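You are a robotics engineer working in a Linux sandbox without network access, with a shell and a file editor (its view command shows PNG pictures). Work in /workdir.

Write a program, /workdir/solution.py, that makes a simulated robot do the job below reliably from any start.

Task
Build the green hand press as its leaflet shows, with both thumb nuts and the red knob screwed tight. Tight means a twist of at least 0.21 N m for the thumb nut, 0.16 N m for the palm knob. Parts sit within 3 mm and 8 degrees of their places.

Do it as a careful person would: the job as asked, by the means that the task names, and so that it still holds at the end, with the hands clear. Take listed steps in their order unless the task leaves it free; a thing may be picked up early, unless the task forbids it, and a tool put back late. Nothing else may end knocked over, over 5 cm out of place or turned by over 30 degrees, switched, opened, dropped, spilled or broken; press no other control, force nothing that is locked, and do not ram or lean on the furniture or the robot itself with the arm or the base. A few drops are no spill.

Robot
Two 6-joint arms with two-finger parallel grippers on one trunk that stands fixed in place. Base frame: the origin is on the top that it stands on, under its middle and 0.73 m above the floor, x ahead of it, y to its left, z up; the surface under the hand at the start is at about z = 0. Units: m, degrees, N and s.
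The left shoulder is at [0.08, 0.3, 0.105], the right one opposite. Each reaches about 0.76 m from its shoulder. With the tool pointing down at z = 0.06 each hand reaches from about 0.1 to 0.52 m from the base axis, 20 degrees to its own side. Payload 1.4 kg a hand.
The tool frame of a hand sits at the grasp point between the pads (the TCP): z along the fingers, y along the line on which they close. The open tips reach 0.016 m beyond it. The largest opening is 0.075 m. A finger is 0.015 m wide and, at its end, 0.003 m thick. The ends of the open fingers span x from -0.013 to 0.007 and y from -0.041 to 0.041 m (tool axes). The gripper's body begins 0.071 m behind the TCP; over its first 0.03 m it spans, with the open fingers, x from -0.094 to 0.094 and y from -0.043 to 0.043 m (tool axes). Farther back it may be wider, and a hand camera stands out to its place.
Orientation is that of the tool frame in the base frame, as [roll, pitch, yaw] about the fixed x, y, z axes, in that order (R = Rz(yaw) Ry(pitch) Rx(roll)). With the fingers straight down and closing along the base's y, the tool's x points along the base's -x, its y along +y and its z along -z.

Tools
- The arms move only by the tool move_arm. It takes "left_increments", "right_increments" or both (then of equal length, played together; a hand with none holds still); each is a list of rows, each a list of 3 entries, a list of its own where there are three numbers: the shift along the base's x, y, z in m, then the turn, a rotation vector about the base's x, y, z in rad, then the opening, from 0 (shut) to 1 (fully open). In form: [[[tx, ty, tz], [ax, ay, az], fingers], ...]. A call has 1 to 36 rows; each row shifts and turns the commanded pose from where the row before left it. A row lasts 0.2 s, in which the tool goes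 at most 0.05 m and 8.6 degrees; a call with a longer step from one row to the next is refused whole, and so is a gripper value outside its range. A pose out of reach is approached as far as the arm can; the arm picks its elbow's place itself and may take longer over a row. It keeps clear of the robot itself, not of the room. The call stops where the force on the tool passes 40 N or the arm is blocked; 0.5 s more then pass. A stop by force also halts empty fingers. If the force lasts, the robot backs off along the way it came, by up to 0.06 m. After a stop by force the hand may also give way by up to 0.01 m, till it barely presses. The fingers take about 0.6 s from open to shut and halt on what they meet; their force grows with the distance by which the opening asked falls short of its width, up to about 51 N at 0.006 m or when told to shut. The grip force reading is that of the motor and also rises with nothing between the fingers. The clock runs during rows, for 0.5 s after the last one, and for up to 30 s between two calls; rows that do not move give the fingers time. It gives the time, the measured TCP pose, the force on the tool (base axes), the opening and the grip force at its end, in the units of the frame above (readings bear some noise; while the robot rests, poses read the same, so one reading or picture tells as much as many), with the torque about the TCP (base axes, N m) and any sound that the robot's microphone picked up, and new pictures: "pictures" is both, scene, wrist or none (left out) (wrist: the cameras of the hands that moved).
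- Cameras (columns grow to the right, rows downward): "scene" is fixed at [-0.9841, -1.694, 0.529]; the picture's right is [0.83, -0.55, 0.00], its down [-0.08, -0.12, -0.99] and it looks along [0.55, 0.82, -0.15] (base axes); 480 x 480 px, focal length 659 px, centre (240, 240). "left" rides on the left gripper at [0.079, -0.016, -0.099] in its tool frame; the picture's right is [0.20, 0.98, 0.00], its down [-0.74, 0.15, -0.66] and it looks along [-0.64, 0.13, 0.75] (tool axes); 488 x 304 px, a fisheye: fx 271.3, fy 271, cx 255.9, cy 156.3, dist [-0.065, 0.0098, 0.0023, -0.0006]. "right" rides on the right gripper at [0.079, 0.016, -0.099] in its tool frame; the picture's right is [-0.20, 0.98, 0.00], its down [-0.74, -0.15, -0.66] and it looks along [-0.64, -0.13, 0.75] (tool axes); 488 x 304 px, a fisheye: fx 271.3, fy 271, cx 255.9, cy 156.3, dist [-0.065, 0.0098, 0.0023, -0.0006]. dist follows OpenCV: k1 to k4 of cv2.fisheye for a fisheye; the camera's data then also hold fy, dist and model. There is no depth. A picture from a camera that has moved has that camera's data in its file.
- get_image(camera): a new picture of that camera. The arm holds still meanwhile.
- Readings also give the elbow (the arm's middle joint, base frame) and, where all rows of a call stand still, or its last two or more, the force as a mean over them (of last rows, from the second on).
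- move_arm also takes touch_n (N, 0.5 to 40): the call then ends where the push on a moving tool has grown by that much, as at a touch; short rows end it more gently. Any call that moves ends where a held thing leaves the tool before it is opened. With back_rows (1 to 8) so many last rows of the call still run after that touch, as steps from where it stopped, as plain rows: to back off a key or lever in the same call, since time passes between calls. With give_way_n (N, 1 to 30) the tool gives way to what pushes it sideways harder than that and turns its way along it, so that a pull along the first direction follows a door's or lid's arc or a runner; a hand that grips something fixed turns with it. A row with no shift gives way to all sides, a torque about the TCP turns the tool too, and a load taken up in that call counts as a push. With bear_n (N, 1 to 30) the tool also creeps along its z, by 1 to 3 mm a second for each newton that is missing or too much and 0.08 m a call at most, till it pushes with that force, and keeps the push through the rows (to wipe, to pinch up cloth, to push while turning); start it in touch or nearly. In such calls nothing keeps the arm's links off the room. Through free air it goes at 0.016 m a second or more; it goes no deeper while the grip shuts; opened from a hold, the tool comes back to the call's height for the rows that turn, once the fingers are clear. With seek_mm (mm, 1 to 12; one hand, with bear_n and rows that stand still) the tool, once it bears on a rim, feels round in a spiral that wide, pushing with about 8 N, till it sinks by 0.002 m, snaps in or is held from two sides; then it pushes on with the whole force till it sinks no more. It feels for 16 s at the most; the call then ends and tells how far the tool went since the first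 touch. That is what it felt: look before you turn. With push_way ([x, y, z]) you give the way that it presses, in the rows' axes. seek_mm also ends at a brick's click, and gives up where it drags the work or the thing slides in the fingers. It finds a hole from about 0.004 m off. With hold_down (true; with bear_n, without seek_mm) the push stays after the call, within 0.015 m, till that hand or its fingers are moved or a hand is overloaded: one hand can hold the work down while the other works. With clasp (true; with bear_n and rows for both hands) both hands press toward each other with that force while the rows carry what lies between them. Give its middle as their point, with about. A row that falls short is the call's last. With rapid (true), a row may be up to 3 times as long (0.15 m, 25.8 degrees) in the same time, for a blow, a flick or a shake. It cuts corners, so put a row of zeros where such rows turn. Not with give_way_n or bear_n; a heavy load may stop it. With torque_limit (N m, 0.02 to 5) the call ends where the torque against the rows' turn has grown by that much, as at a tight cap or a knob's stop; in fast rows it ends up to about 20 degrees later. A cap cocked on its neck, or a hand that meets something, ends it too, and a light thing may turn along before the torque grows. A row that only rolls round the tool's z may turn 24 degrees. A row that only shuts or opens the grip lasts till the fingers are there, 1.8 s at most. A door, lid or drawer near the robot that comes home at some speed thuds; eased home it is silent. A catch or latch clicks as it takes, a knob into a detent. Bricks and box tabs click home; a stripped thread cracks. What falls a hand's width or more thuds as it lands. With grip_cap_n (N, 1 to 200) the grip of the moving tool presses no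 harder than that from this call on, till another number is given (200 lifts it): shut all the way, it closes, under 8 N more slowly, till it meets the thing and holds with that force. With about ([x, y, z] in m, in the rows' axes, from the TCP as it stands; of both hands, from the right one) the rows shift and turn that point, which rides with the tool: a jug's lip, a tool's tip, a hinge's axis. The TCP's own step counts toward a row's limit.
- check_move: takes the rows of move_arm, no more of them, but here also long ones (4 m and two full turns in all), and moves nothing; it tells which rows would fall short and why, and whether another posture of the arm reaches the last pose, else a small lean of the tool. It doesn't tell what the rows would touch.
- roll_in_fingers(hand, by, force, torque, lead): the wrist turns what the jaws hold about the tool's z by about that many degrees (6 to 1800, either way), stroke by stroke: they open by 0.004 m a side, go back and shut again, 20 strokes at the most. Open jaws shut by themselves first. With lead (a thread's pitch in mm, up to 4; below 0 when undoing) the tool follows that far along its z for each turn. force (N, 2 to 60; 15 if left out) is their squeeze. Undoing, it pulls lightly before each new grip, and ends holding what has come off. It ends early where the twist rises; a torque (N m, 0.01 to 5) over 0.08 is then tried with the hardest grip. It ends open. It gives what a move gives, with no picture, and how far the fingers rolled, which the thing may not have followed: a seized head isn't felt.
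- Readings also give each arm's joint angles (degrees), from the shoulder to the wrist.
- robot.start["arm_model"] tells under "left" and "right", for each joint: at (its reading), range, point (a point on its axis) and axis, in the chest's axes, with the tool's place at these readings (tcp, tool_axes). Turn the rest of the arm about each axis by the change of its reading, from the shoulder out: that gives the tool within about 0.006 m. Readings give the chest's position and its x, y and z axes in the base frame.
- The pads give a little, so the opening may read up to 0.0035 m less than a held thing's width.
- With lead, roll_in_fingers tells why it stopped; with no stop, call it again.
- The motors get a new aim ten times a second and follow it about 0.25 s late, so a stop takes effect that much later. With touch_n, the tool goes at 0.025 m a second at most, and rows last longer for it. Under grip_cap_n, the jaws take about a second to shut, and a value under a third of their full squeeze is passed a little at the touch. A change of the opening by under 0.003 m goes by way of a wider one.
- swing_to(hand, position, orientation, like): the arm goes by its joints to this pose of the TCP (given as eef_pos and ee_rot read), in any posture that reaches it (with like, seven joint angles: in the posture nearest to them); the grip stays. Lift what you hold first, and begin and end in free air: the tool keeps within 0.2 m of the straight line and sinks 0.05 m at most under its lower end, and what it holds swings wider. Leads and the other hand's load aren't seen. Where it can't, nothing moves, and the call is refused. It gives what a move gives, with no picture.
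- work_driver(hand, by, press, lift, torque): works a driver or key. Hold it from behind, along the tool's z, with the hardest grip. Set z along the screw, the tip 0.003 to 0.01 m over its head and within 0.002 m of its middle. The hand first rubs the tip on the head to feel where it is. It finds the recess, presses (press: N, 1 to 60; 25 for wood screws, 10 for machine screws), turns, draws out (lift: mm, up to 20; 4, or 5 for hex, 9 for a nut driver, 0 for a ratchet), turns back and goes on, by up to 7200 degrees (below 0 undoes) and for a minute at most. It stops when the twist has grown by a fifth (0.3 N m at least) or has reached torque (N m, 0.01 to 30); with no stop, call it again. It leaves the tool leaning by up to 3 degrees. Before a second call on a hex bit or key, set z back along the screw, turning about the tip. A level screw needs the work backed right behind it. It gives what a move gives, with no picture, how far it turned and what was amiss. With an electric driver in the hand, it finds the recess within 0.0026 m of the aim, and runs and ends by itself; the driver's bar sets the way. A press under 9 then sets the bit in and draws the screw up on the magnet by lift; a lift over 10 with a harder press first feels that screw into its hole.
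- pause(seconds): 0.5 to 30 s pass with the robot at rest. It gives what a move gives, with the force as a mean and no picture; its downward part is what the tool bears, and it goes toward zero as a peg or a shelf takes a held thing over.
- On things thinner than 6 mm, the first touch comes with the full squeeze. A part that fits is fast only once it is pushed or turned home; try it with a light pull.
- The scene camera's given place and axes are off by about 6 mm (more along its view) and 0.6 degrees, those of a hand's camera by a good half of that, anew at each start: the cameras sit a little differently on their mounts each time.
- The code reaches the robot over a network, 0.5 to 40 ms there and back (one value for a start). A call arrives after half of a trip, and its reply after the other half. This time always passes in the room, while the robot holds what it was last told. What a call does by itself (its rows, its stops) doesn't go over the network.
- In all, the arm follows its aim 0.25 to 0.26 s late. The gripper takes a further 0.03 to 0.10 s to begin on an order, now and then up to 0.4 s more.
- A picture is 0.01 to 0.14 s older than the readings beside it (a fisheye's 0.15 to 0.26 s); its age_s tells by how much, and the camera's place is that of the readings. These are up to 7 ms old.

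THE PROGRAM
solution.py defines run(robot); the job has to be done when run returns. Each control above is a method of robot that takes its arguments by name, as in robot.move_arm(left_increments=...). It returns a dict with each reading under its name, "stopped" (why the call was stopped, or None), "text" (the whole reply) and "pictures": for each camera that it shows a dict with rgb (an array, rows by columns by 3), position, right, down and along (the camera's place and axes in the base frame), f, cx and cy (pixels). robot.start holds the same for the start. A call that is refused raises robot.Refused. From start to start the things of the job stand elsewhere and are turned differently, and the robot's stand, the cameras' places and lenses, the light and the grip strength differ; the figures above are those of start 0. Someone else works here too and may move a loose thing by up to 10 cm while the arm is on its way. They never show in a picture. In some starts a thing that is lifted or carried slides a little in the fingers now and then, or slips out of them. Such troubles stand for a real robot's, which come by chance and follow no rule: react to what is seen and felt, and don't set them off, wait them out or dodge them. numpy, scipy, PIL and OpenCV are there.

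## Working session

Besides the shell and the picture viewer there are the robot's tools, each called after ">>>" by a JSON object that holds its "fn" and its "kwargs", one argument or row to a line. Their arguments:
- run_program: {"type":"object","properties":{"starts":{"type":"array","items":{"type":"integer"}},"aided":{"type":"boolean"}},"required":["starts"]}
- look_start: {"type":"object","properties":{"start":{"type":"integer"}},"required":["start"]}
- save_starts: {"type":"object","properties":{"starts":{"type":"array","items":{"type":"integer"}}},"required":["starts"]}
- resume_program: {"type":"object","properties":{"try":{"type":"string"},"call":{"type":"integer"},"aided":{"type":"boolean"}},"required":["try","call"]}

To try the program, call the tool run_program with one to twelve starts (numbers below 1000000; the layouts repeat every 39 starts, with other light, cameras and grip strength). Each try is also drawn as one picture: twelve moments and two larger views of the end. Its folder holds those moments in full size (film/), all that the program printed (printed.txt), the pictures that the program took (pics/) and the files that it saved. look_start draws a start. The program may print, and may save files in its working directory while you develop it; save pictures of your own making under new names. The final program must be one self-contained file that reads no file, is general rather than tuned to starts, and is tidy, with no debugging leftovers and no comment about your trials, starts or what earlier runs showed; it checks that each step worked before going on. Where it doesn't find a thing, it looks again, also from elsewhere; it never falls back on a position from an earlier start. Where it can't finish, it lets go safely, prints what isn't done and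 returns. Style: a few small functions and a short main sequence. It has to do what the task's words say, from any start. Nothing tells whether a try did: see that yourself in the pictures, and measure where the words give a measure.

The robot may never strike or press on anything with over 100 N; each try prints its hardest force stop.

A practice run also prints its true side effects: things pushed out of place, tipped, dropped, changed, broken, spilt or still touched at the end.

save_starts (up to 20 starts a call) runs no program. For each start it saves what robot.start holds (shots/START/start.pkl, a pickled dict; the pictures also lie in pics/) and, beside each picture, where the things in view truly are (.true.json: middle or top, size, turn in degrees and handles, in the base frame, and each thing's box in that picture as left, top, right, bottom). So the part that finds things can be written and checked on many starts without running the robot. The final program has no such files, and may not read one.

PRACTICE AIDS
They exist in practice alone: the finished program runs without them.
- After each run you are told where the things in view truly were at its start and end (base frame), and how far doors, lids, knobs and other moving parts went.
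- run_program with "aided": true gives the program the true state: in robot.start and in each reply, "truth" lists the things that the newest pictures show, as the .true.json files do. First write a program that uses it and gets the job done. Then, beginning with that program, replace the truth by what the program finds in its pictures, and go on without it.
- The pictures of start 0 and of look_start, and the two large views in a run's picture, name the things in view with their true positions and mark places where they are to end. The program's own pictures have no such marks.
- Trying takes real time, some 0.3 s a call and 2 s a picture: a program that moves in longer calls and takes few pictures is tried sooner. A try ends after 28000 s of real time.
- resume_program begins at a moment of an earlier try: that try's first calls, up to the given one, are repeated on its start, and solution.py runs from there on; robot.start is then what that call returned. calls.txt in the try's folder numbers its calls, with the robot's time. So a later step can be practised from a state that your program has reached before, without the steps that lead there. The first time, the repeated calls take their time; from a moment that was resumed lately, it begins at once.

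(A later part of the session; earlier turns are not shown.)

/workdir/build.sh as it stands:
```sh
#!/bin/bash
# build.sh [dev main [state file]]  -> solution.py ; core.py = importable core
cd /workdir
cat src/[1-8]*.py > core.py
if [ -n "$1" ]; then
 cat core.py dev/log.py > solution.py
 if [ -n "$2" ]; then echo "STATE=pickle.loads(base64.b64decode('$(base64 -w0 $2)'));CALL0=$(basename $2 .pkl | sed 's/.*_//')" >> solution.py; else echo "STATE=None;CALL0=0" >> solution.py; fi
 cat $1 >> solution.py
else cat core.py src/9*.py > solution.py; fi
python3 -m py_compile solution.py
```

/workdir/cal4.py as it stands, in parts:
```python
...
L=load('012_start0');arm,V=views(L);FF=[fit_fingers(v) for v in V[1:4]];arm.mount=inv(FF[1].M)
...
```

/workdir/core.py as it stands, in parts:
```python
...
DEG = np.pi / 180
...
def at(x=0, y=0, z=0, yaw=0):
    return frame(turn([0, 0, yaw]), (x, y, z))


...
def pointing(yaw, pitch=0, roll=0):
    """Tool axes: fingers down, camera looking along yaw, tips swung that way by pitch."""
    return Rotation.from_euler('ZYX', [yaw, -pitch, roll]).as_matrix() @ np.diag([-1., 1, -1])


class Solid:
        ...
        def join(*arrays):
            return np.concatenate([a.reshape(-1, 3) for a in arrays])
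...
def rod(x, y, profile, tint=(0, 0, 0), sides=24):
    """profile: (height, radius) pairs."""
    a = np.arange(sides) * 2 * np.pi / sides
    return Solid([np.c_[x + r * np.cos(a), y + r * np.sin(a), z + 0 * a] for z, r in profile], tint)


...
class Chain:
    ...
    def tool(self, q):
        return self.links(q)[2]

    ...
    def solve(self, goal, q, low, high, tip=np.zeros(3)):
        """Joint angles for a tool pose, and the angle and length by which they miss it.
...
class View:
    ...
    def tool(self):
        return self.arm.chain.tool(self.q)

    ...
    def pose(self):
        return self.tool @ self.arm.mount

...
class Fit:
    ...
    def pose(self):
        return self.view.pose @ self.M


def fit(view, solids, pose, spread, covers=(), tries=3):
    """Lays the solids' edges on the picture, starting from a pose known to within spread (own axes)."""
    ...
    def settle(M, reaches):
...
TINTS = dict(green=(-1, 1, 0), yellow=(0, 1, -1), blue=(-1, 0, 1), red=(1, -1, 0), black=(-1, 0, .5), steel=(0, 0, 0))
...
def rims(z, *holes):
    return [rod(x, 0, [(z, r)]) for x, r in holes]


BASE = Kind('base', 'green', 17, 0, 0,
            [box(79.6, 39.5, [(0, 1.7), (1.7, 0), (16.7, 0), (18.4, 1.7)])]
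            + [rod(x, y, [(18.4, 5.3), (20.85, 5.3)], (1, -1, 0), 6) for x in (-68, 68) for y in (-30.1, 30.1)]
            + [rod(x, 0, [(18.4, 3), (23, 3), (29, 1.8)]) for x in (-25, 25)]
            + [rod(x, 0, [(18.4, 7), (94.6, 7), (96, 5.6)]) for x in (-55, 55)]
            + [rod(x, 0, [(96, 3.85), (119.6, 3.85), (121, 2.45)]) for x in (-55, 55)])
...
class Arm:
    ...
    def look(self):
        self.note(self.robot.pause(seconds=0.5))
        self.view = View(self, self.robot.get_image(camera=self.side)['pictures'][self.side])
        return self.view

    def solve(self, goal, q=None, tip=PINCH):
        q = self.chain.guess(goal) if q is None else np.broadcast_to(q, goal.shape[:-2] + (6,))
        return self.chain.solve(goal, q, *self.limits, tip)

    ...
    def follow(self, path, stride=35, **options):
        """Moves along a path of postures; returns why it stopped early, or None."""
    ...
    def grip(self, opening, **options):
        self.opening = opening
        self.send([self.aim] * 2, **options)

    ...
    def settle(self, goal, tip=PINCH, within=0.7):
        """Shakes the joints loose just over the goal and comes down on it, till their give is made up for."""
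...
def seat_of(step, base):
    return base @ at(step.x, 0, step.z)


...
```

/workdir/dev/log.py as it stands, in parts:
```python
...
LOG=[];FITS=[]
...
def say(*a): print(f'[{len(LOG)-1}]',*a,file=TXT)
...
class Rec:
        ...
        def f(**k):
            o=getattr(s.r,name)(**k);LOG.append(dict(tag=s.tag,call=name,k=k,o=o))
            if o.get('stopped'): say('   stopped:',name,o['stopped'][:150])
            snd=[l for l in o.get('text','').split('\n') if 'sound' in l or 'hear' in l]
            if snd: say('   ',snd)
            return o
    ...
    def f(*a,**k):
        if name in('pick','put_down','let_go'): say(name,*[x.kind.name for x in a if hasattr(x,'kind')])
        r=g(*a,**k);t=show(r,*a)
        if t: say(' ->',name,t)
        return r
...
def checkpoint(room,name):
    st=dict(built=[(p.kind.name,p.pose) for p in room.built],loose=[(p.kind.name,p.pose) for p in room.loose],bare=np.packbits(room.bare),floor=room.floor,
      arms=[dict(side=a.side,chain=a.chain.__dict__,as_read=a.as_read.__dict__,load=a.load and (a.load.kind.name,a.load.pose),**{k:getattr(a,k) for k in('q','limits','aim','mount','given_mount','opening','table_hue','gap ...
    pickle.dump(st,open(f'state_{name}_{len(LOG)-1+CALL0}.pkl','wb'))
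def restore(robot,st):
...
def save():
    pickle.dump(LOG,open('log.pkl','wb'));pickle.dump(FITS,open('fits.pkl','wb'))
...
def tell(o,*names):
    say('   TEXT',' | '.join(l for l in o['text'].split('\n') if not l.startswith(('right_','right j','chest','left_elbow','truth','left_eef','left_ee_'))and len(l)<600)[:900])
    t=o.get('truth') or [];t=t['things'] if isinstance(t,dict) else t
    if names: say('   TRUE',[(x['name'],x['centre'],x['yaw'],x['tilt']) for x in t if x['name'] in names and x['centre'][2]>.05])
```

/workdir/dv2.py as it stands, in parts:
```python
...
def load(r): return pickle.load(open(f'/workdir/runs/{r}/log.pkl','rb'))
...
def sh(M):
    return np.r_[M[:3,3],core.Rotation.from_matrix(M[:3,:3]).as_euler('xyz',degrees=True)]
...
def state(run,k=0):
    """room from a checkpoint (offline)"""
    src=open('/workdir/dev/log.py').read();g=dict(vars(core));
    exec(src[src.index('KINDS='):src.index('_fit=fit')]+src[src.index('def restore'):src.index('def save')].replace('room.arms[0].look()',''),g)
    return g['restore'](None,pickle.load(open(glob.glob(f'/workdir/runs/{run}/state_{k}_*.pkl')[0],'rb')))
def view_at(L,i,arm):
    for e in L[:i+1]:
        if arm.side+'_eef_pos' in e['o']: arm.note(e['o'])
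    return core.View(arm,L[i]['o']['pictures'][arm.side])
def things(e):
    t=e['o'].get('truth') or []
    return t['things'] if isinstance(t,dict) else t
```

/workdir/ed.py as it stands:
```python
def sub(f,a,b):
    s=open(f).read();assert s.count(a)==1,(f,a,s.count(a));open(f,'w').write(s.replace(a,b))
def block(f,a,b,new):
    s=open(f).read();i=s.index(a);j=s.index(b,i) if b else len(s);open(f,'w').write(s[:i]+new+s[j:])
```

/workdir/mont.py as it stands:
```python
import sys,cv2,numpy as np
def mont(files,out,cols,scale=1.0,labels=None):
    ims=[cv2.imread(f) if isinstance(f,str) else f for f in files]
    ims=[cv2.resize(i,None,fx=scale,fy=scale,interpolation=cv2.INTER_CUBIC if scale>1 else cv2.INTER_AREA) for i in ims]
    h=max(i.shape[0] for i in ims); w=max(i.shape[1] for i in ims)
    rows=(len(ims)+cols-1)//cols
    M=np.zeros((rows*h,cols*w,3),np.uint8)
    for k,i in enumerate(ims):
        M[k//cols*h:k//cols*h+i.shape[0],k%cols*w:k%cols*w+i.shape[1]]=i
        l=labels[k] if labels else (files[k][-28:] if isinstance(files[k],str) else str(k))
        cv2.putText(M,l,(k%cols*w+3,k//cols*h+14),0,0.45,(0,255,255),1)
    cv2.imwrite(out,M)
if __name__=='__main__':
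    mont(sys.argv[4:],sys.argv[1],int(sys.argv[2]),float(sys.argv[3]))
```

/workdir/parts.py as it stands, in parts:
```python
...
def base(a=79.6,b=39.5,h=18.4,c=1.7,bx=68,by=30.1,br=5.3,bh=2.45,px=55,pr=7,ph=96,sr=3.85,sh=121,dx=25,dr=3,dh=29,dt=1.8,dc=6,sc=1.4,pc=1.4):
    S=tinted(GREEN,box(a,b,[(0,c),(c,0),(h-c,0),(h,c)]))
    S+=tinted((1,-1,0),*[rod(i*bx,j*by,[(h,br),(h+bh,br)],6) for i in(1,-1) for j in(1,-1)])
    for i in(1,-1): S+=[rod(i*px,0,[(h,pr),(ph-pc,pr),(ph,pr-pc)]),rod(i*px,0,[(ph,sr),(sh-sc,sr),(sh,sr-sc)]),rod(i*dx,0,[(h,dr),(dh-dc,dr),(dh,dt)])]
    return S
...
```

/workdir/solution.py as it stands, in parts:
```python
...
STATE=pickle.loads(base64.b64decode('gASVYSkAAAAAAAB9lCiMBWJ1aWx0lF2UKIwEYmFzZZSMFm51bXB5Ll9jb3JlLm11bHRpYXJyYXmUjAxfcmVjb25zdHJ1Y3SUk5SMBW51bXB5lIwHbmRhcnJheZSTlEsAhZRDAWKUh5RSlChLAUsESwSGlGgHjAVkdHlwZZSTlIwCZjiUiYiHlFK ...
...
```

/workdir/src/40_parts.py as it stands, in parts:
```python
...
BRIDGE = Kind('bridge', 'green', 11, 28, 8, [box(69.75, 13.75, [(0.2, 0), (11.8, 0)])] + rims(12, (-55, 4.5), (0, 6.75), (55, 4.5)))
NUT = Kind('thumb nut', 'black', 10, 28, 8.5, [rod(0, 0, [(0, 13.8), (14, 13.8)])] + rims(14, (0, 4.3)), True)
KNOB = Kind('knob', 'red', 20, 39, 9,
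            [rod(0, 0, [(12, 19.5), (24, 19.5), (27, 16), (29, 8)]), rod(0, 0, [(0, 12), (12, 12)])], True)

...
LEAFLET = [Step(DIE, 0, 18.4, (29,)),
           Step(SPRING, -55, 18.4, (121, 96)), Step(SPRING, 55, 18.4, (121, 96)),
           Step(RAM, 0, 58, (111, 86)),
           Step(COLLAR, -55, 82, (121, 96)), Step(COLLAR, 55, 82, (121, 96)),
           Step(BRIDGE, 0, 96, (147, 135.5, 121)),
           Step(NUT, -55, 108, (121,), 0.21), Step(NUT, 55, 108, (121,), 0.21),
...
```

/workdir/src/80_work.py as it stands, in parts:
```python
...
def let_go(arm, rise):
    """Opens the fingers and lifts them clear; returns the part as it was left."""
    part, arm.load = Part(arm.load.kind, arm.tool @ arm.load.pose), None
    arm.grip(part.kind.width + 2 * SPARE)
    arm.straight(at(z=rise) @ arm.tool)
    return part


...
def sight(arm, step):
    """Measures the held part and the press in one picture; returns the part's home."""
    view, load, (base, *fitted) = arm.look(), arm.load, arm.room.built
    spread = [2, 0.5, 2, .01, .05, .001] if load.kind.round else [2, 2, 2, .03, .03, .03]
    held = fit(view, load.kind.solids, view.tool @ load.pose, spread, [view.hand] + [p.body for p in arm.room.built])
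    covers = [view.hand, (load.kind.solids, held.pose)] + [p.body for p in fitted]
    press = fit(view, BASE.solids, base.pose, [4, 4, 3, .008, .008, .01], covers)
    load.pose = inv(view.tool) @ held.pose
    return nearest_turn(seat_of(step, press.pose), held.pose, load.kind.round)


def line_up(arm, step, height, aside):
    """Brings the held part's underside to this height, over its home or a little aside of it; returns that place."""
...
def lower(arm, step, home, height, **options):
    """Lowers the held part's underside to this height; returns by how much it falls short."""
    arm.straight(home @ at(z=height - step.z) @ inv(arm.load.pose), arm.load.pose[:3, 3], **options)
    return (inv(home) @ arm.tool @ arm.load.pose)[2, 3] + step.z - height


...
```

View /workdir/tmp/a.png

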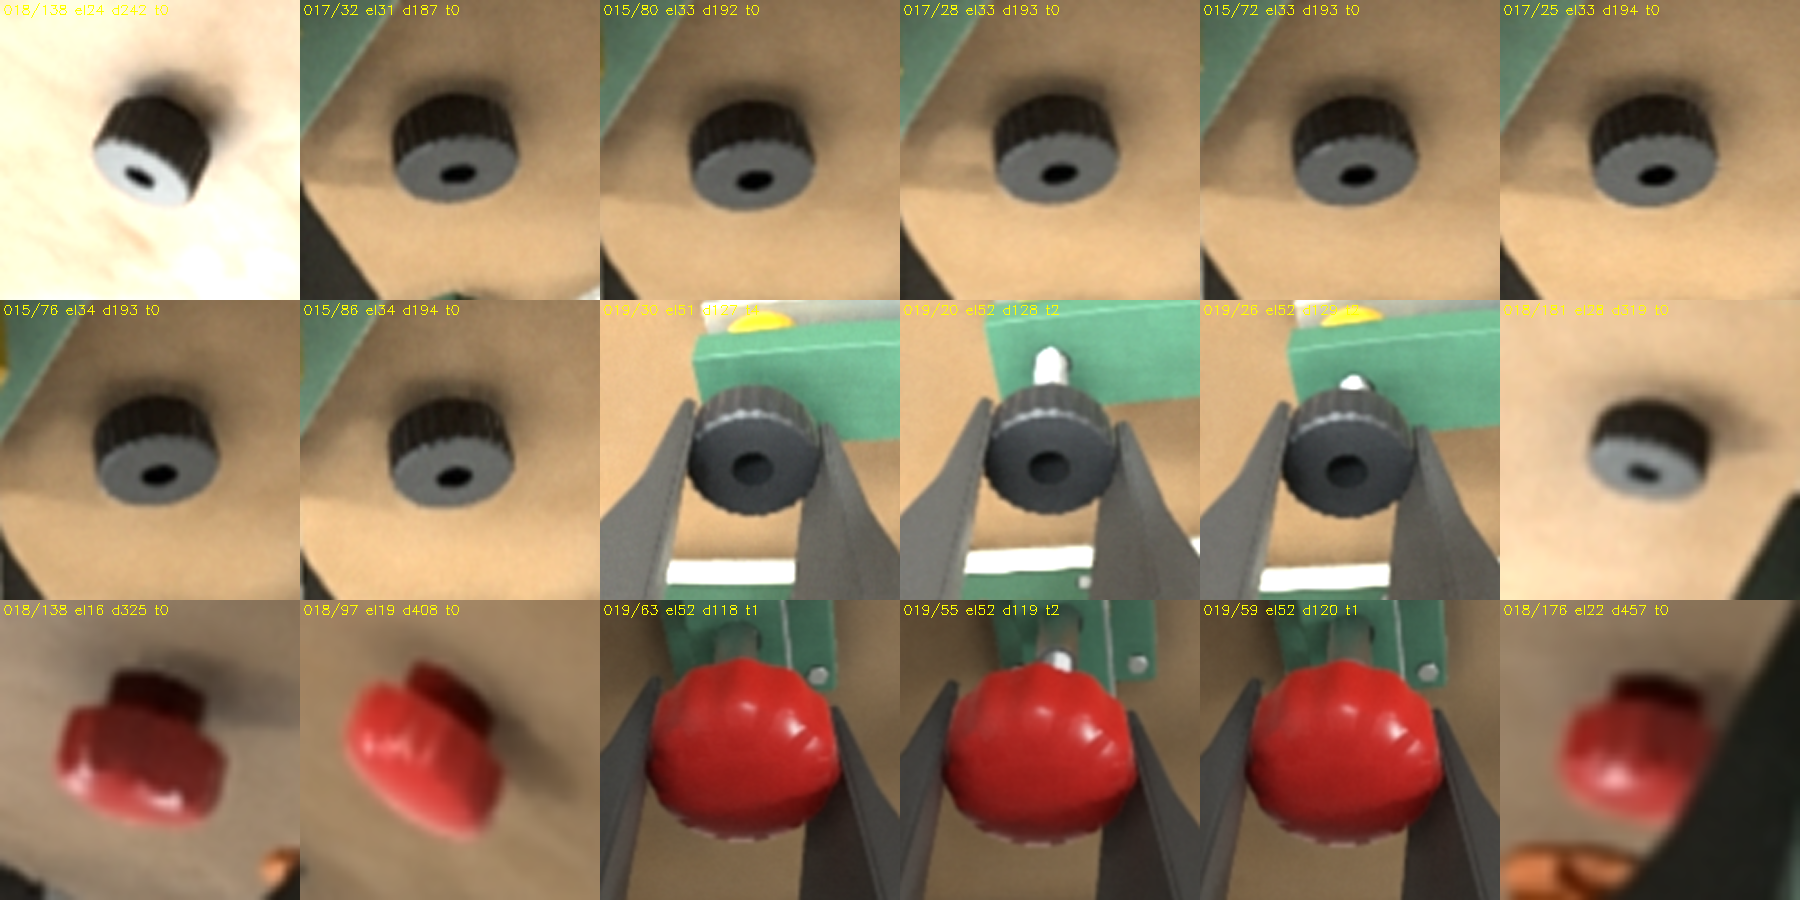

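```bash
cd /workdir; export OMP_NUM_THREADS=1; cat > t5.py <<'E'
from dv2 import *
from core import *
room=state('018_start3',7);arm=room.arms[0];L=load('019_start3');L5=load('015_start3');base=room.built[0]
def tp(e,n,h,near):
    t=min([x for x in things(e) if x['name']==n],key=lambda x:norm(np.array(x['centre'][:2])*1000-near));return at(*np.array(t['centre'])*1000-[0,0,h/2])
def test(S,frames,n,h):
    out=[]
    for LL,i,near in frames:
        v=view_at(LL,i,arm);P=tp(LL[i],n,h,near);f=fit(v,S,at(2,0,0)@P,[4,4,4,.05,.05,.001],[v.hand]);f=fit(v,S,f.pose,[4,4,4,.1,.1,.001],[v.hand])
        if P[2,3]>50:
            b=fit(v,BASE.solids,base.pose,[4,4,3,.008,.008,.01],[v.hand,(S,f.pose)]+[p.body for p in room.built[1:]]);d=sh(inv(b.pose)@f.pose)-sh(inv(at(348.2,188.3,0,np.pi/2))@P)
            out.append(f'q{f.quality:.2f} {d[:3].round(1)} tilt {np.degrees(np.arccos(f.pose[2,2])):.1f}')
        else: out.append(f'q{f.quality:.2f} z{f.pose[2,3]:.1f}')
    return ' '.join(out)
N=[(L,8,(426,164)),(L5,76,(426,164)),(L,20,(348,133)),(L,26,(348,133)),(L,30,(348,133))]
for R in(13.4,13.7):
  for z0 in(2,3,4,5):
    print(R,z0,test([rod(0,0,[(z0,R),(13.8,R)],TINTS['black'])]+rims(14,(0,4.3)),N,'thumb nut',14))
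K=[(L,41,(293,-115)),(load('018_start3'),138,(293,-115)),(L,55,(348,188)),(L,59,(348,188)),(L,63,(348,188))]
for R,z0,z1,r2 in((19.5,12,24,16),(19.2,12,24,16),(19.2,11,23,16),(19.2,13,24,16),(19.2,12,22,16),(19.2,12,25,17),(19,12,24,16)):
    print(R,z0,z1,r2,test([rod(0,0,[(z0,R),(z1,R),(27,r2),(29,8)],TINTS['red']),rod(0,0,[(0,12),(12,12)])],K,'palm knob',29))
print([t for t in things(L[41]) if 'knob' in t['name']],[t['foot_top_z'] for t in things(L[63]) if 'knob' in t['name'] or 'ram' in t['name']])
E
python3 t5.py
```

```text
13.4 2 q0.52 z0.4 q0.65 z-1.8 q0.86 [-0.1 -1.7 -2.1] tilt 0.9 q0.85 [ 0.4 -1.6 -1.2] tilt 1.9 q0.83 [-0.3 -1.8 -2.1] tilt 3.8
13.4 3 q0.55 z-0.4 q0.80 z-1.4 q0.86 [ 0.2 -0.2 -0.6] tilt 2.0 q0.84 [0.8 0.3 0.7] tilt 2.8 q0.81 [ 0.2  0.2 -0.2] tilt 3.6
13.4 4 q0.57 z0.0 q0.79 z0.3 q0.68 [ 0.3 -0.2 -0.6] tilt 1.9 q0.65 [ 0.7 -0.5 -0. ] tilt 2.2 q0.66 [-0.2 -1.5 -1.8] tilt 3.5
13.4 5 q0.58 z0.7 q0.67 z0.9 q0.66 [-0.2 -1.9 -2.4] tilt 0.6 q0.64 [ 0.4 -1.9 -1.5] tilt 1.7 q0.66 [ 0.  -1.  -1.3] tilt 3.3
13.7 2 q0.58 z-1.5 q0.61 z-1.6 q0.83 [-0.3 -2.9 -3.6] tilt 1.2 q0.84 [ 0.1 -2.9 -2.8] tilt 2.1 q0.79 [-0.5 -3.  -3.5] tilt 3.6
13.7 3 q0.64 z-2.0 q0.82 z-2.3 q0.81 [ 0.1 -1.1 -1.8] tilt 2.6 q0.78 [ 0.6 -0.8 -0.7] tilt 3.2 q0.77 [ 0.1 -0.8 -1.5] tilt 3.5
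13.7 4 q0.67 z-1.9 q0.81 z-1.0 q0.64 [ 0.2 -1.4 -2.1] tilt 2.3 q0.64 [ 0.5 -1.5 -1.5] tilt 2.6 q0.62 [ 0.3 -0.4 -1.1] tilt 3.8
13.7 5 q0.62 z-1.0 q0.71 z-0.3 q0.61 [-0.3 -2.8 -3.6] tilt 1.2 q0.60 [ 0.3 -2.8 -2.7] tilt 1.9 q0.63 [-0.2 -2.3 -2.8] tilt 3.2
19.5 12 24 16 q0.85 z2.0 q0.80 z-0.0 q0.70 [ 0.9 -0.7 -2.1] tilt 2.1 q0.72 [ 0.4  0.4 -2.1] tilt 1.8 q0.72 [ 0.6  0.  -2.7] tilt 1.6
19.2 12 24 16 q0.83 z3.6 q0.76 z0.3 q0.72 [-0.6 -0.3 -0.5] tilt 2.2 q0.78 [-0.9  0.6 -0.8] tilt 2.7 q0.78 [-0.9  0.3 -1. ] tilt 3.6
19.2 11 23 16 q0.83 z4.7 q0.86 z0.5 q0.60 [-0.5 -0.3  0.2] tilt 2.3 q0.62 [-1.5  0.6  0.1] tilt 4.6 q0.62 [-1.   0.4 -0.5] tilt 3.7
19.2 13 24 16 q0.88 z4.4 q0.74 z0.0 q0.67 [-0.6 -0.3 -0.4] tilt 0.9 q0.77 [-1.1  0.6 -0.5] tilt 2.0 q0.73 [-0.9  0.4 -1. ] tilt 2.6
19.2 12 22 16 q0.92 z6.9 q0.78 z0.4 q0.59 [-1.7 -0.6  1.2] tilt 3.2 q0.63 [-2.3  0.3  1.1] tilt 3.5 q0.66 [-1.9 -0.1  0.7] tilt 3.2
19.2 12 25 17 q0.79 z1.0 q0.73 z0.0 q0.70 [-0.  -0.4 -2.1] tilt 2.6 q0.67 [-0.5  0.3 -2.3] tilt 3.4 q0.67 [-0.2  0.2 -2.7] tilt 3.2
19 12 24 16 q0.81 z5.1 q0.76 z0.3 q0.66 [-1.  -0.2 -0. ] tilt 2.0 q0.75 [-1.5  0.8 -0.1] tilt 2.9 q0.69 [-1.   0.5 -0.9] tilt 2.6
[{'name': 'palm knob', 'centre': [0.293, -0.115, 0.015], 'size': [0.04, 0.04, 0.029], 'yaw': 149.0, 'tilt': 0, 'foot_top_z': [0.0, 0.029]}] [[0.058, 0.147], [0.146, 0.177]]
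```

```bash
cd /workdir; python3 - <<'E'
from ed import *
f='src/40_parts.py'
sub(f,"[rod(0, 0, [(0, 13.8), (14, 13.8)])]","[rod(0, 0, [(3, 13.45), (13.8, 13.45)])]")
sub(f,"[(12, 19.5), (24, 19.5),","[(12, 19.25), (24, 19.25),")
f='src/80_work.py'
sub(f,"    load.pose = inv(view.tool) @ held.pose\n","    load.pose = inv(view.tool) @ held.pose\n    if step.twist:\n        load.pose[:3, :3] = pointing(0)\n")
sub(f,"seat_of(step, press.pose), held.pose, load.kind.round","seat_of(step, press.pose), view.tool @ load.pose, load.kind.round")
E
cat > dev/s1.py <<'E'

def run(robot):
    robot=Rec(robot)
    try:
        room=restore(robot,STATE);a=room.arms[0];step=LEAFLET[7];g=step.gates[0];nm=('thumb nut','palm knob')
        def st(tag,home):
            o=LOG[-1]['o'];t=[(x['centre'],x['yaw'],x['tilt']) for x in (o.get('truth') or []) if x['name'] in nm and x['centre'][2]>.05]
            say(tag,sh(inv(home)@a.tool@a.load.pose)+[0,0,step.z,0,0,0],'j7',round(a.q[5]/DEG),'F',a.force,'T',o['left_wrist_torque'],round(a.gap,1),o['left_finger_force'],t,o['clock'])
        home=sight(a,step)
        def arc(home,y0,y1,z0,z1):
            P=np.array([home@at(z=z0+(z1-z0)*t-step.z,yaw=(y0+(y1-y0)*t)*DEG)@inv(a.load.pose) for t in np.linspace(0,1,25)])
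            return a.solve(P)[0]
        a.follow(arc(home,0,97,g+8,g+8));home=line_up(a,step,g+3,(0,0));R=[]
        for d in[(0,0),(1.6,0),(-1.6,0),(0,1.6),(0,-1.6),(3.2,0),(1.6,1.6),(1.6,-1.6)]:
            h=at(*d)@home;a.settle(h@at(z=g+3-step.z)@inv(a.load.pose),a.load.pose[:3,3],1.)
            s=lower(a,step,h,g-5,stride=1.5);st(f'peck {d}',home);R.append((s,d));lower(a,step,h,g+6)
        for s0,d in sorted(R)[:3]*2:
            h=at(*d)@home;a.settle(h@at(z=g+3-step.z)@inv(a.load.pose),a.load.pose[:3,3],1.)
            s=lower(a,step,h,g-5,stride=1.5);st(f'again {d}',home)
            if s<min(R)[0]+.6: break
            lower(a,step,h,g+6)
        lower(a,step,h,g+4);st('pull',home);lower(a,step,h,g-5,stride=1.5);st('down',home)
        checkpoint(room,'on')
        for y in(0,-65,-130):
            a.follow(arc(h,y,y-65,g-5,g-5),stride=45);st('turned',home)
            a.follow(arc(h,y-65,y-65,g-5,g+4),stride=3);st('pull',home);up=(inv(home)@a.tool@a.load.pose)[2,3]+step.z
            a.follow(arc(h,y-65,y-65,g+4,g-5),stride=3);st('down',home)
        checkpoint(room,'turned')
        if up>g+1.5: return
        sight(a,step);z=g-2;a.load.pose[:3,3]=[-1,0,20.5];a.opening=40
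        for k in range(24):
            a.grip(40);a.follow(arc(h,-195,0,z,z),stride=130,rapid=True);a.grip(0,grip_cap_n=15)
            stop=a.follow(arc(h,0,-195,z,z-.68),stride=90,rapid=True,torque_limit=.15);z-=.68;st(f'stroke {k}',home)
            if stop: break
        checkpoint(room,'snug');tell(LOG[-1]['o'])
        a.grip(40);a.travel=None;y=np.arctan2(*(inv(h)@a.tool@a.load.pose)[1::-1,0])/DEG;y=y-360*(y>30)
        a.follow(arc(h,y,-40,z,z),stride=45);a.grip(0,grip_cap_n=200)
        for k in range(14):
            a.follow(arc(h,-40-3*k,-43-3*k,z,z),stride=6);st('tight',home)
            if abs(LOG[-1]['o']['left_wrist_torque'][2])>.45: break
        let_go(a,40);a.look()
    except Exception: traceback.print_exc(limit=-3)
    finally: save();print(time.process_time())
E
./build.sh dev/s1.py runs/019_start3/state_over7_395.pkl
```

```text
(no output)
```

>>> {"fn": "resume_program", "kwargs": {
  "try": "019_start3",
  "call": 395,
  "aided": true
}}

```text
start 3: the program ran to its end; ended at 694 s after 15 calls; force stops 0; side effects: cp nut0 is still touched; picture: runs/020_start3/film.png
truly, at the start (base frame, m): brass die middle [0.411, 0.416, 0.008], turned -171.0 degrees; press ram middle [0.455, 0.293, 0.045], turned -108.0 degrees; press bridge middle [0.467, 0.009, 0.006], turned 69.0 degrees; return spring middle [0.258, 0.424, 0.025], turned -34.0 degrees; stop collar middle [0.277, 0.167, 0.006], turned 154.0 degrees; return spring middle [0.247, 0.296, 0.025], turned 141.0 degrees; stop collar middle [0.157, 0.193, 0.006], turned -45.0 degrees; thumb nut middle [0.426, 0.164, 0.007], turned 12.0 degrees; thumb nut middle [0.294, 0.028, 0.007], turned -142.0 degrees; palm knob middle [0.293, -0.115, 0.015], turned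 149.0 degrees; separator drum middle [0.455, -0.254, 0.031], turned -86.0 degrees; orange rotor middle [0.273, -0.262, 0.013], turned -70.0 degrees; rotor nut middle [0.243, -0.357, 0.007], turned 90.0 degrees; catch cup middle [0.468, -0.482, 0.028], turned 90.0 degrees; gate rest middle [0.238, -0.452, 0.007], turned 0.0 degrees; hand press leaflet middle [0.626, 0.162, 0.133], turned -93.0 degrees
truly, at the end (base frame, m): brass die middle [0.348, 0.188, 0.026], turned 90.0 degrees; press ram middle [0.348, 0.188, 0.103], turned -90.0 degrees; press bridge middle [0.348, 0.188, 0.102], turned 90.0 degrees; return spring middle [0.348, 0.133, 0.043], turned 45.0 degrees; stop collar middle [0.348, 0.133, 0.088], turned -140.0 degrees; stop collar middle [0.348, 0.243, 0.088], turned -23.0 degrees; thumb nut middle [0.349, 0.132, 0.133], turned 37.0 degrees; thumb nut middle [0.294, 0.028, 0.007], turned -142.0 degrees; palm knob middle [0.293, -0.115, 0.015], turned 149.0 degrees; orange rotor middle [0.273, -0.262, 0.013], turned -70.0 degrees; rotor nut middle [0.243, -0.357, 0.007], turned 90.0 degrees; gate rest middle [0.238, -0.452, 0.007], turned 0.0 degrees; hand press leaflet middle [0.626, 0.162, 0.133], turned -93.0 degrees; separator drum middle [0.455, -0.254, 0.031], turned -86.0 degrees; catch cup middle [0.468, -0.482, 0.028], turned 90.0 degrees; feed hopper middle [0.398, -0.587, 0.023], turned 90.0 degrees
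Traceback (most recent call last):
  File "solution.py", line 1175, in run
    h=at(*d)@home;a.settle(h@at(z=g+3-step.z)@inv(a.load.pose),a.load.pose[:3,3],1.)
                  ~~~~~~~~^^^^^^^^^^^^^^^^^^^^^^^^^^^^^^^^^^^^^^^^^^^^^^^^^^^^^^^^^^
TypeError: settle() takes from 2 to 3 positional arguments but 4 were given
2.976225956
```

```bash
cd /workdir; ls; cat build.sh; cat dev/log.py; cat dev/s1.py; cat dev/m1.py
```

```text
__pycache__
a.py
build.sh
cal1.py
cal2.py
cal3.py
cal4.py
cal5.py
col.py
core.py
det1.py
det2.py
dev
dev_head.py
dv.py
dv2.py
ed.py
ef.py
far.py
fb2.py
fb3.py
fing2.py
fingers.py
fitbase.py
kin.py
lag.py
lag2.py
lay.py
mont.py
parts.py
pics
runs
shots
show.py
solution.py
src
start0
surv0.py
t1.py
t2.py
t3.py
t4.py
t5.py
tmp
tr.py
tri.py
v1.py
#!/bin/bash
# build.sh [dev main [state file]]  -> solution.py ; core.py = importable core
cd /workdir
cat src/[1-8]*.py > core.py
if [ -n "$1" ]; then
 cat core.py dev/log.py > solution.py
 if [ -n "$2" ]; then echo "STATE=pickle.loads(base64.b64decode('$(base64 -w0 $2)'));CALL0=$(basename $2 .pkl | sed 's/.*_//')" >> solution.py; else echo "STATE=None;CALL0=0" >> solution.py; fi
 cat $1 >> solution.py
else cat core.py src/9*.py > solution.py; fi
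python3 -m py_compile solution.py

# ---- dev logging
import pickle,io,base64,time,traceback
LOG=[];FITS=[]
np.set_printoptions(precision=2,suppress=True,linewidth=200)
def sh(M): return np.r_[M[:3,3],Rotation.from_matrix(M[:3,:3]).as_euler('xyz',degrees=True)]
def say(*a): print(f'[{len(LOG)-1}]',*a,file=TXT)
TXT=open('dev.txt','w',buffering=1)
class Rec:
    def __init__(s,robot): s.r=robot;s.start=robot.start;s.Refused=robot.Refused;s.tag='';LOG.append(dict(tag='start',call='start',k={},o=robot.start))
    def __getattr__(s,name):
        def f(**k):
            o=getattr(s.r,name)(**k);LOG.append(dict(tag=s.tag,call=name,k=k,o=o))
            if o.get('stopped'): say('   stopped:',name,o['stopped'][:150])
            snd=[l for l in o.get('text','').split('\n') if 'sound' in l or 'hear' in l]
            if snd: say('   ',snd)
            return o
        return f
KINDS=[BASE,DIE,SPRING,RAM,COLLAR,BRIDGE,NUT,KNOB]
_fit=fit
def fit(view,solids,pose,spread,covers=(),tries=3):
    f=_fit(view,solids,pose,spread,covers,tries);k=[k for k in KINDS if k.solids is solids]
    if k:
        say('  fit',k[0].name,f'q{f.quality:.2f} n{f.size:.0f}','moved',sh(inv(pose)@f.pose))
        e=visible_edges(view.lens,solids,f.M,[(o,inv(view.pose)@N,1.5) for o,N in covers])
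        FITS.append((max(i for i,l in enumerate(LOG) if l['call'] in('get_image','start')),k[0].name,f.quality,view.lens.project(apply(f.M,e[0]))))
    return f
def traced(name,show=lambda r,*a:''):
    g=globals()[name]
    def f(*a,**k):
        if name in('pick','put_down','let_go'): say(name,*[x.kind.name for x in a if hasattr(x,'kind')])
        r=g(*a,**k);t=show(r,*a)
        if t: say(' ->',name,t)
        return r
    globals()[name]=f
def pitch_of(g): return round(np.arctan2(-g[2,0],-g[2,2])/DEG)
def checkpoint(room,name):
    st=dict(built=[(p.kind.name,p.pose) for p in room.built],loose=[(p.kind.name,p.pose) for p in room.loose],bare=np.packbits(room.bare),floor=room.floor,
      arms=[dict(side=a.side,chain=a.chain.__dict__,as_read=a.as_read.__dict__,load=a.load and (a.load.kind.name,a.load.pose),**{k:getattr(a,k) for k in('q','limits','aim','mount','given_mount','opening','table_hue','gap')}) for a in room.arms])
    pickle.dump(st,open(f'state_{name}_{len(LOG)-1+CALL0}.pkl','wb'))
def restore(robot,st):
    K={k.name:k for k in KINDS};room=Room();room.floor=st['floor']
    room.built,room.loose=[[Part(K[n],p) for n,p in st[k]] for k in('built','loose')]
    room.bare=np.unpackbits(st['bare'])[:room.bare.size].reshape(room.bare.shape)>0;room.chart([])
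    for d in st['arms']:
        a=Arm.__new__(Arm);a.__dict__.update(d);a.chain,a.as_read=Chain.__new__(Chain),Chain.__new__(Chain);a.chain.__dict__.update(d['chain']);a.as_read.__dict__.update(d['as_read']);a.robot,a.room=robot,room
        a.load=d['load'] and Part(K[d['load'][0]],d['load'][1]);room.arms.append(a)
    room.arms[0].look()
    return room
def save():
    pickle.dump(LOG,open('log.pkl','wb'));pickle.dump(FITS,open('fits.pkl','wb'))
traced('choose_grip',lambda r,arm,part,step:f'{part.pose[:2,3]} merit {r[0]:.1f} pitch {pitch_of(r[1])} at {r[1][:3,3]} q {r[2]/DEG} direct {r[3]}')
traced('calibrate',lambda r,arm,ff,bf,*a:f'{(arm.as_read.home-arm.chain.home)/DEG} {sh(r)}\n{np.array([sh(inv(r)@f.pose) for f in bf])}' if len(bf)>3 else '')
traced('find_parts',lambda r,arm,*a:f'wall {arm.room.wall} '+' '.join(f'{p.kind.name}{p.pose[:2,3]}' for p in arm.room.loose))
traced('sight',lambda r,arm,step:f'off {sh(inv(r)@arm.tool@arm.load.pose)-[0,0,-step.z,0,0,0]} in hand {sh(arm.load.pose)} gap {arm.gap:.1f} F {arm.force}')
traced('lower',lambda r,arm,step,home,h:f'to {h} short {r:.1f} {sh(inv(home)@arm.tool@arm.load.pose)} F {arm.force}')
for n in('pick','put_down','let_go','lookout'): traced(n)

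_settle=Arm.settle
def settle(s,goal,tip=PINCH,**k):
    n=len(LOG);r=_settle(s,goal,tip,**k);say('    settle',len(LOG)-n,'left',(apply(s.tool,tip[None])-apply(goal,tip[None]))[0],turn_of(s.tool@inv(goal))/DEG,'F',s.force)
    return r
Arm.settle=settle
def tell(o,*names):
    say('   TEXT',' | '.join(l for l in o['text'].split('\n') if not l.startswith(('right_','right j','chest','left_elbow','truth','left_eef','left_ee_'))and len(l)<600)[:900])
    t=o.get('truth') or [];t=t['things'] if isinstance(t,dict) else t
    if names: say('   TRUE',[(x['name'],x['centre'],x['yaw'],x['tilt']) for x in t if x['name'] in names and x['centre'][2]>.05])

def run(robot):
    robot=Rec(robot)
    try:
        room=restore(robot,STATE);a=room.arms[0];step=LEAFLET[7];g=step.gates[0];nm=('thumb nut','palm knob')
        def st(tag,home):
            o=LOG[-1]['o'];t=[(x['centre'],x['yaw'],x['tilt']) for x in (o.get('truth') or []) if x['name'] in nm and x['centre'][2]>.05]
            say(tag,sh(inv(home)@a.tool@a.load.pose)+[0,0,step.z,0,0,0],'j7',round(a.q[5]/DEG),'F',a.force,'T',o['left_wrist_torque'],round(a.gap,1),o['left_finger_force'],t,o['clock'])
        home=sight(a,step)
        def arc(home,y0,y1,z0,z1):
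            P=np.array([home@at(z=z0+(z1-z0)*t-step.z,yaw=(y0+(y1-y0)*t)*DEG)@inv(a.load.pose) for t in np.linspace(0,1,25)])
            return a.solve(P)[0]
        a.follow(arc(home,0,97,g+8,g+8));home=line_up(a,step,g+3,(0,0));R=[]
        for d in[(0,0),(1.6,0),(-1.6,0),(0,1.6),(0,-1.6),(3.2,0),(1.6,1.6),(1.6,-1.6)]:
            h=at(*d)@home;a.settle(h@at(z=g+3-step.z)@inv(a.load.pose),a.load.pose[:3,3],1.)
            s=lower(a,step,h,g-5,stride=1.5);st(f'peck {d}',home);R.append((s,d));lower(a,step,h,g+6)
        for s0,d in sorted(R)[:3]*2:
            h=at(*d)@home;a.settle(h@at(z=g+3-step.z)@inv(a.load.pose),a.load.pose[:3,3],1.)
            s=lower(a,step,h,g-5,stride=1.5);st(f'again {d}',home)
            if s<min(R)[0]+.6: break
            lower(a,step,h,g+6)
        lower(a,step,h,g+4);st('pull',home);lower(a,step,h,g-5,stride=1.5);st('down',home)
        checkpoint(room,'on')
        for y in(0,-65,-130):
            a.follow(arc(h,y,y-65,g-5,g-5),stride=45);st('turned',home)
            a.follow(arc(h,y-65,y-65,g-5,g+4),stride=3);st('pull',home);up=(inv(home)@a.tool@a.load.pose)[2,3]+step.z
            a.follow(arc(h,y-65,y-65,g+4,g-5),stride=3);st('down',home)
        checkpoint(room,'turned')
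        if up>g+1.5: return
        sight(a,step);z=g-2;a.load.pose[:3,3]=[-1,0,20.5];a.opening=40
        for k in range(24):
            a.grip(40);a.follow(arc(h,-195,0,z,z),stride=130,rapid=True);a.grip(0,grip_cap_n=15)
            stop=a.follow(arc(h,0,-195,z,z-.68),stride=90,rapid=True,torque_limit=.15);z-=.68;st(f'stroke {k}',home)
            if stop: break
        checkpoint(room,'snug');tell(LOG[-1]['o'])
        a.grip(40);a.travel=None;y=np.arctan2(*(inv(h)@a.tool@a.load.pose)[1::-1,0])/DEG;y=y-360*(y>30)
        a.follow(arc(h,y,-40,z,z),stride=45);a.grip(0,grip_cap_n=200)
        for k in range(14):
            a.follow(arc(h,-40-3*k,-43-3*k,z,z),stride=6);st('tight',home)
            if abs(LOG[-1]['o']['left_wrist_torque'][2])>.45: break
        let_go(a,40);a.look()
    except Exception: traceback.print_exc(limit=-3)
    finally: save();print(time.process_time())

def run(robot):
    robot=Rec(robot)
    try:
        if STATE: room=restore(robot,STATE);left,right=room.arms
        else:
            room=Room();left,right=Arm(robot,'left',room),Arm(robot,'right',room)
            right.follow(joint_line(right.q,right.tucked(right.q)))
            views=[];get_bearings(left,views);find_parts(left,views,LEAFLET);checkpoint(room,0)
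        for i in range(len(room.built)-1,7):
            fetch(left,LEAFLET[i]);slide_on(left,LEAFLET[i]);checkpoint(room,i+1)
    except Exception: traceback.print_exc(limit=-3)
    finally: save();print(time.process_time())
```

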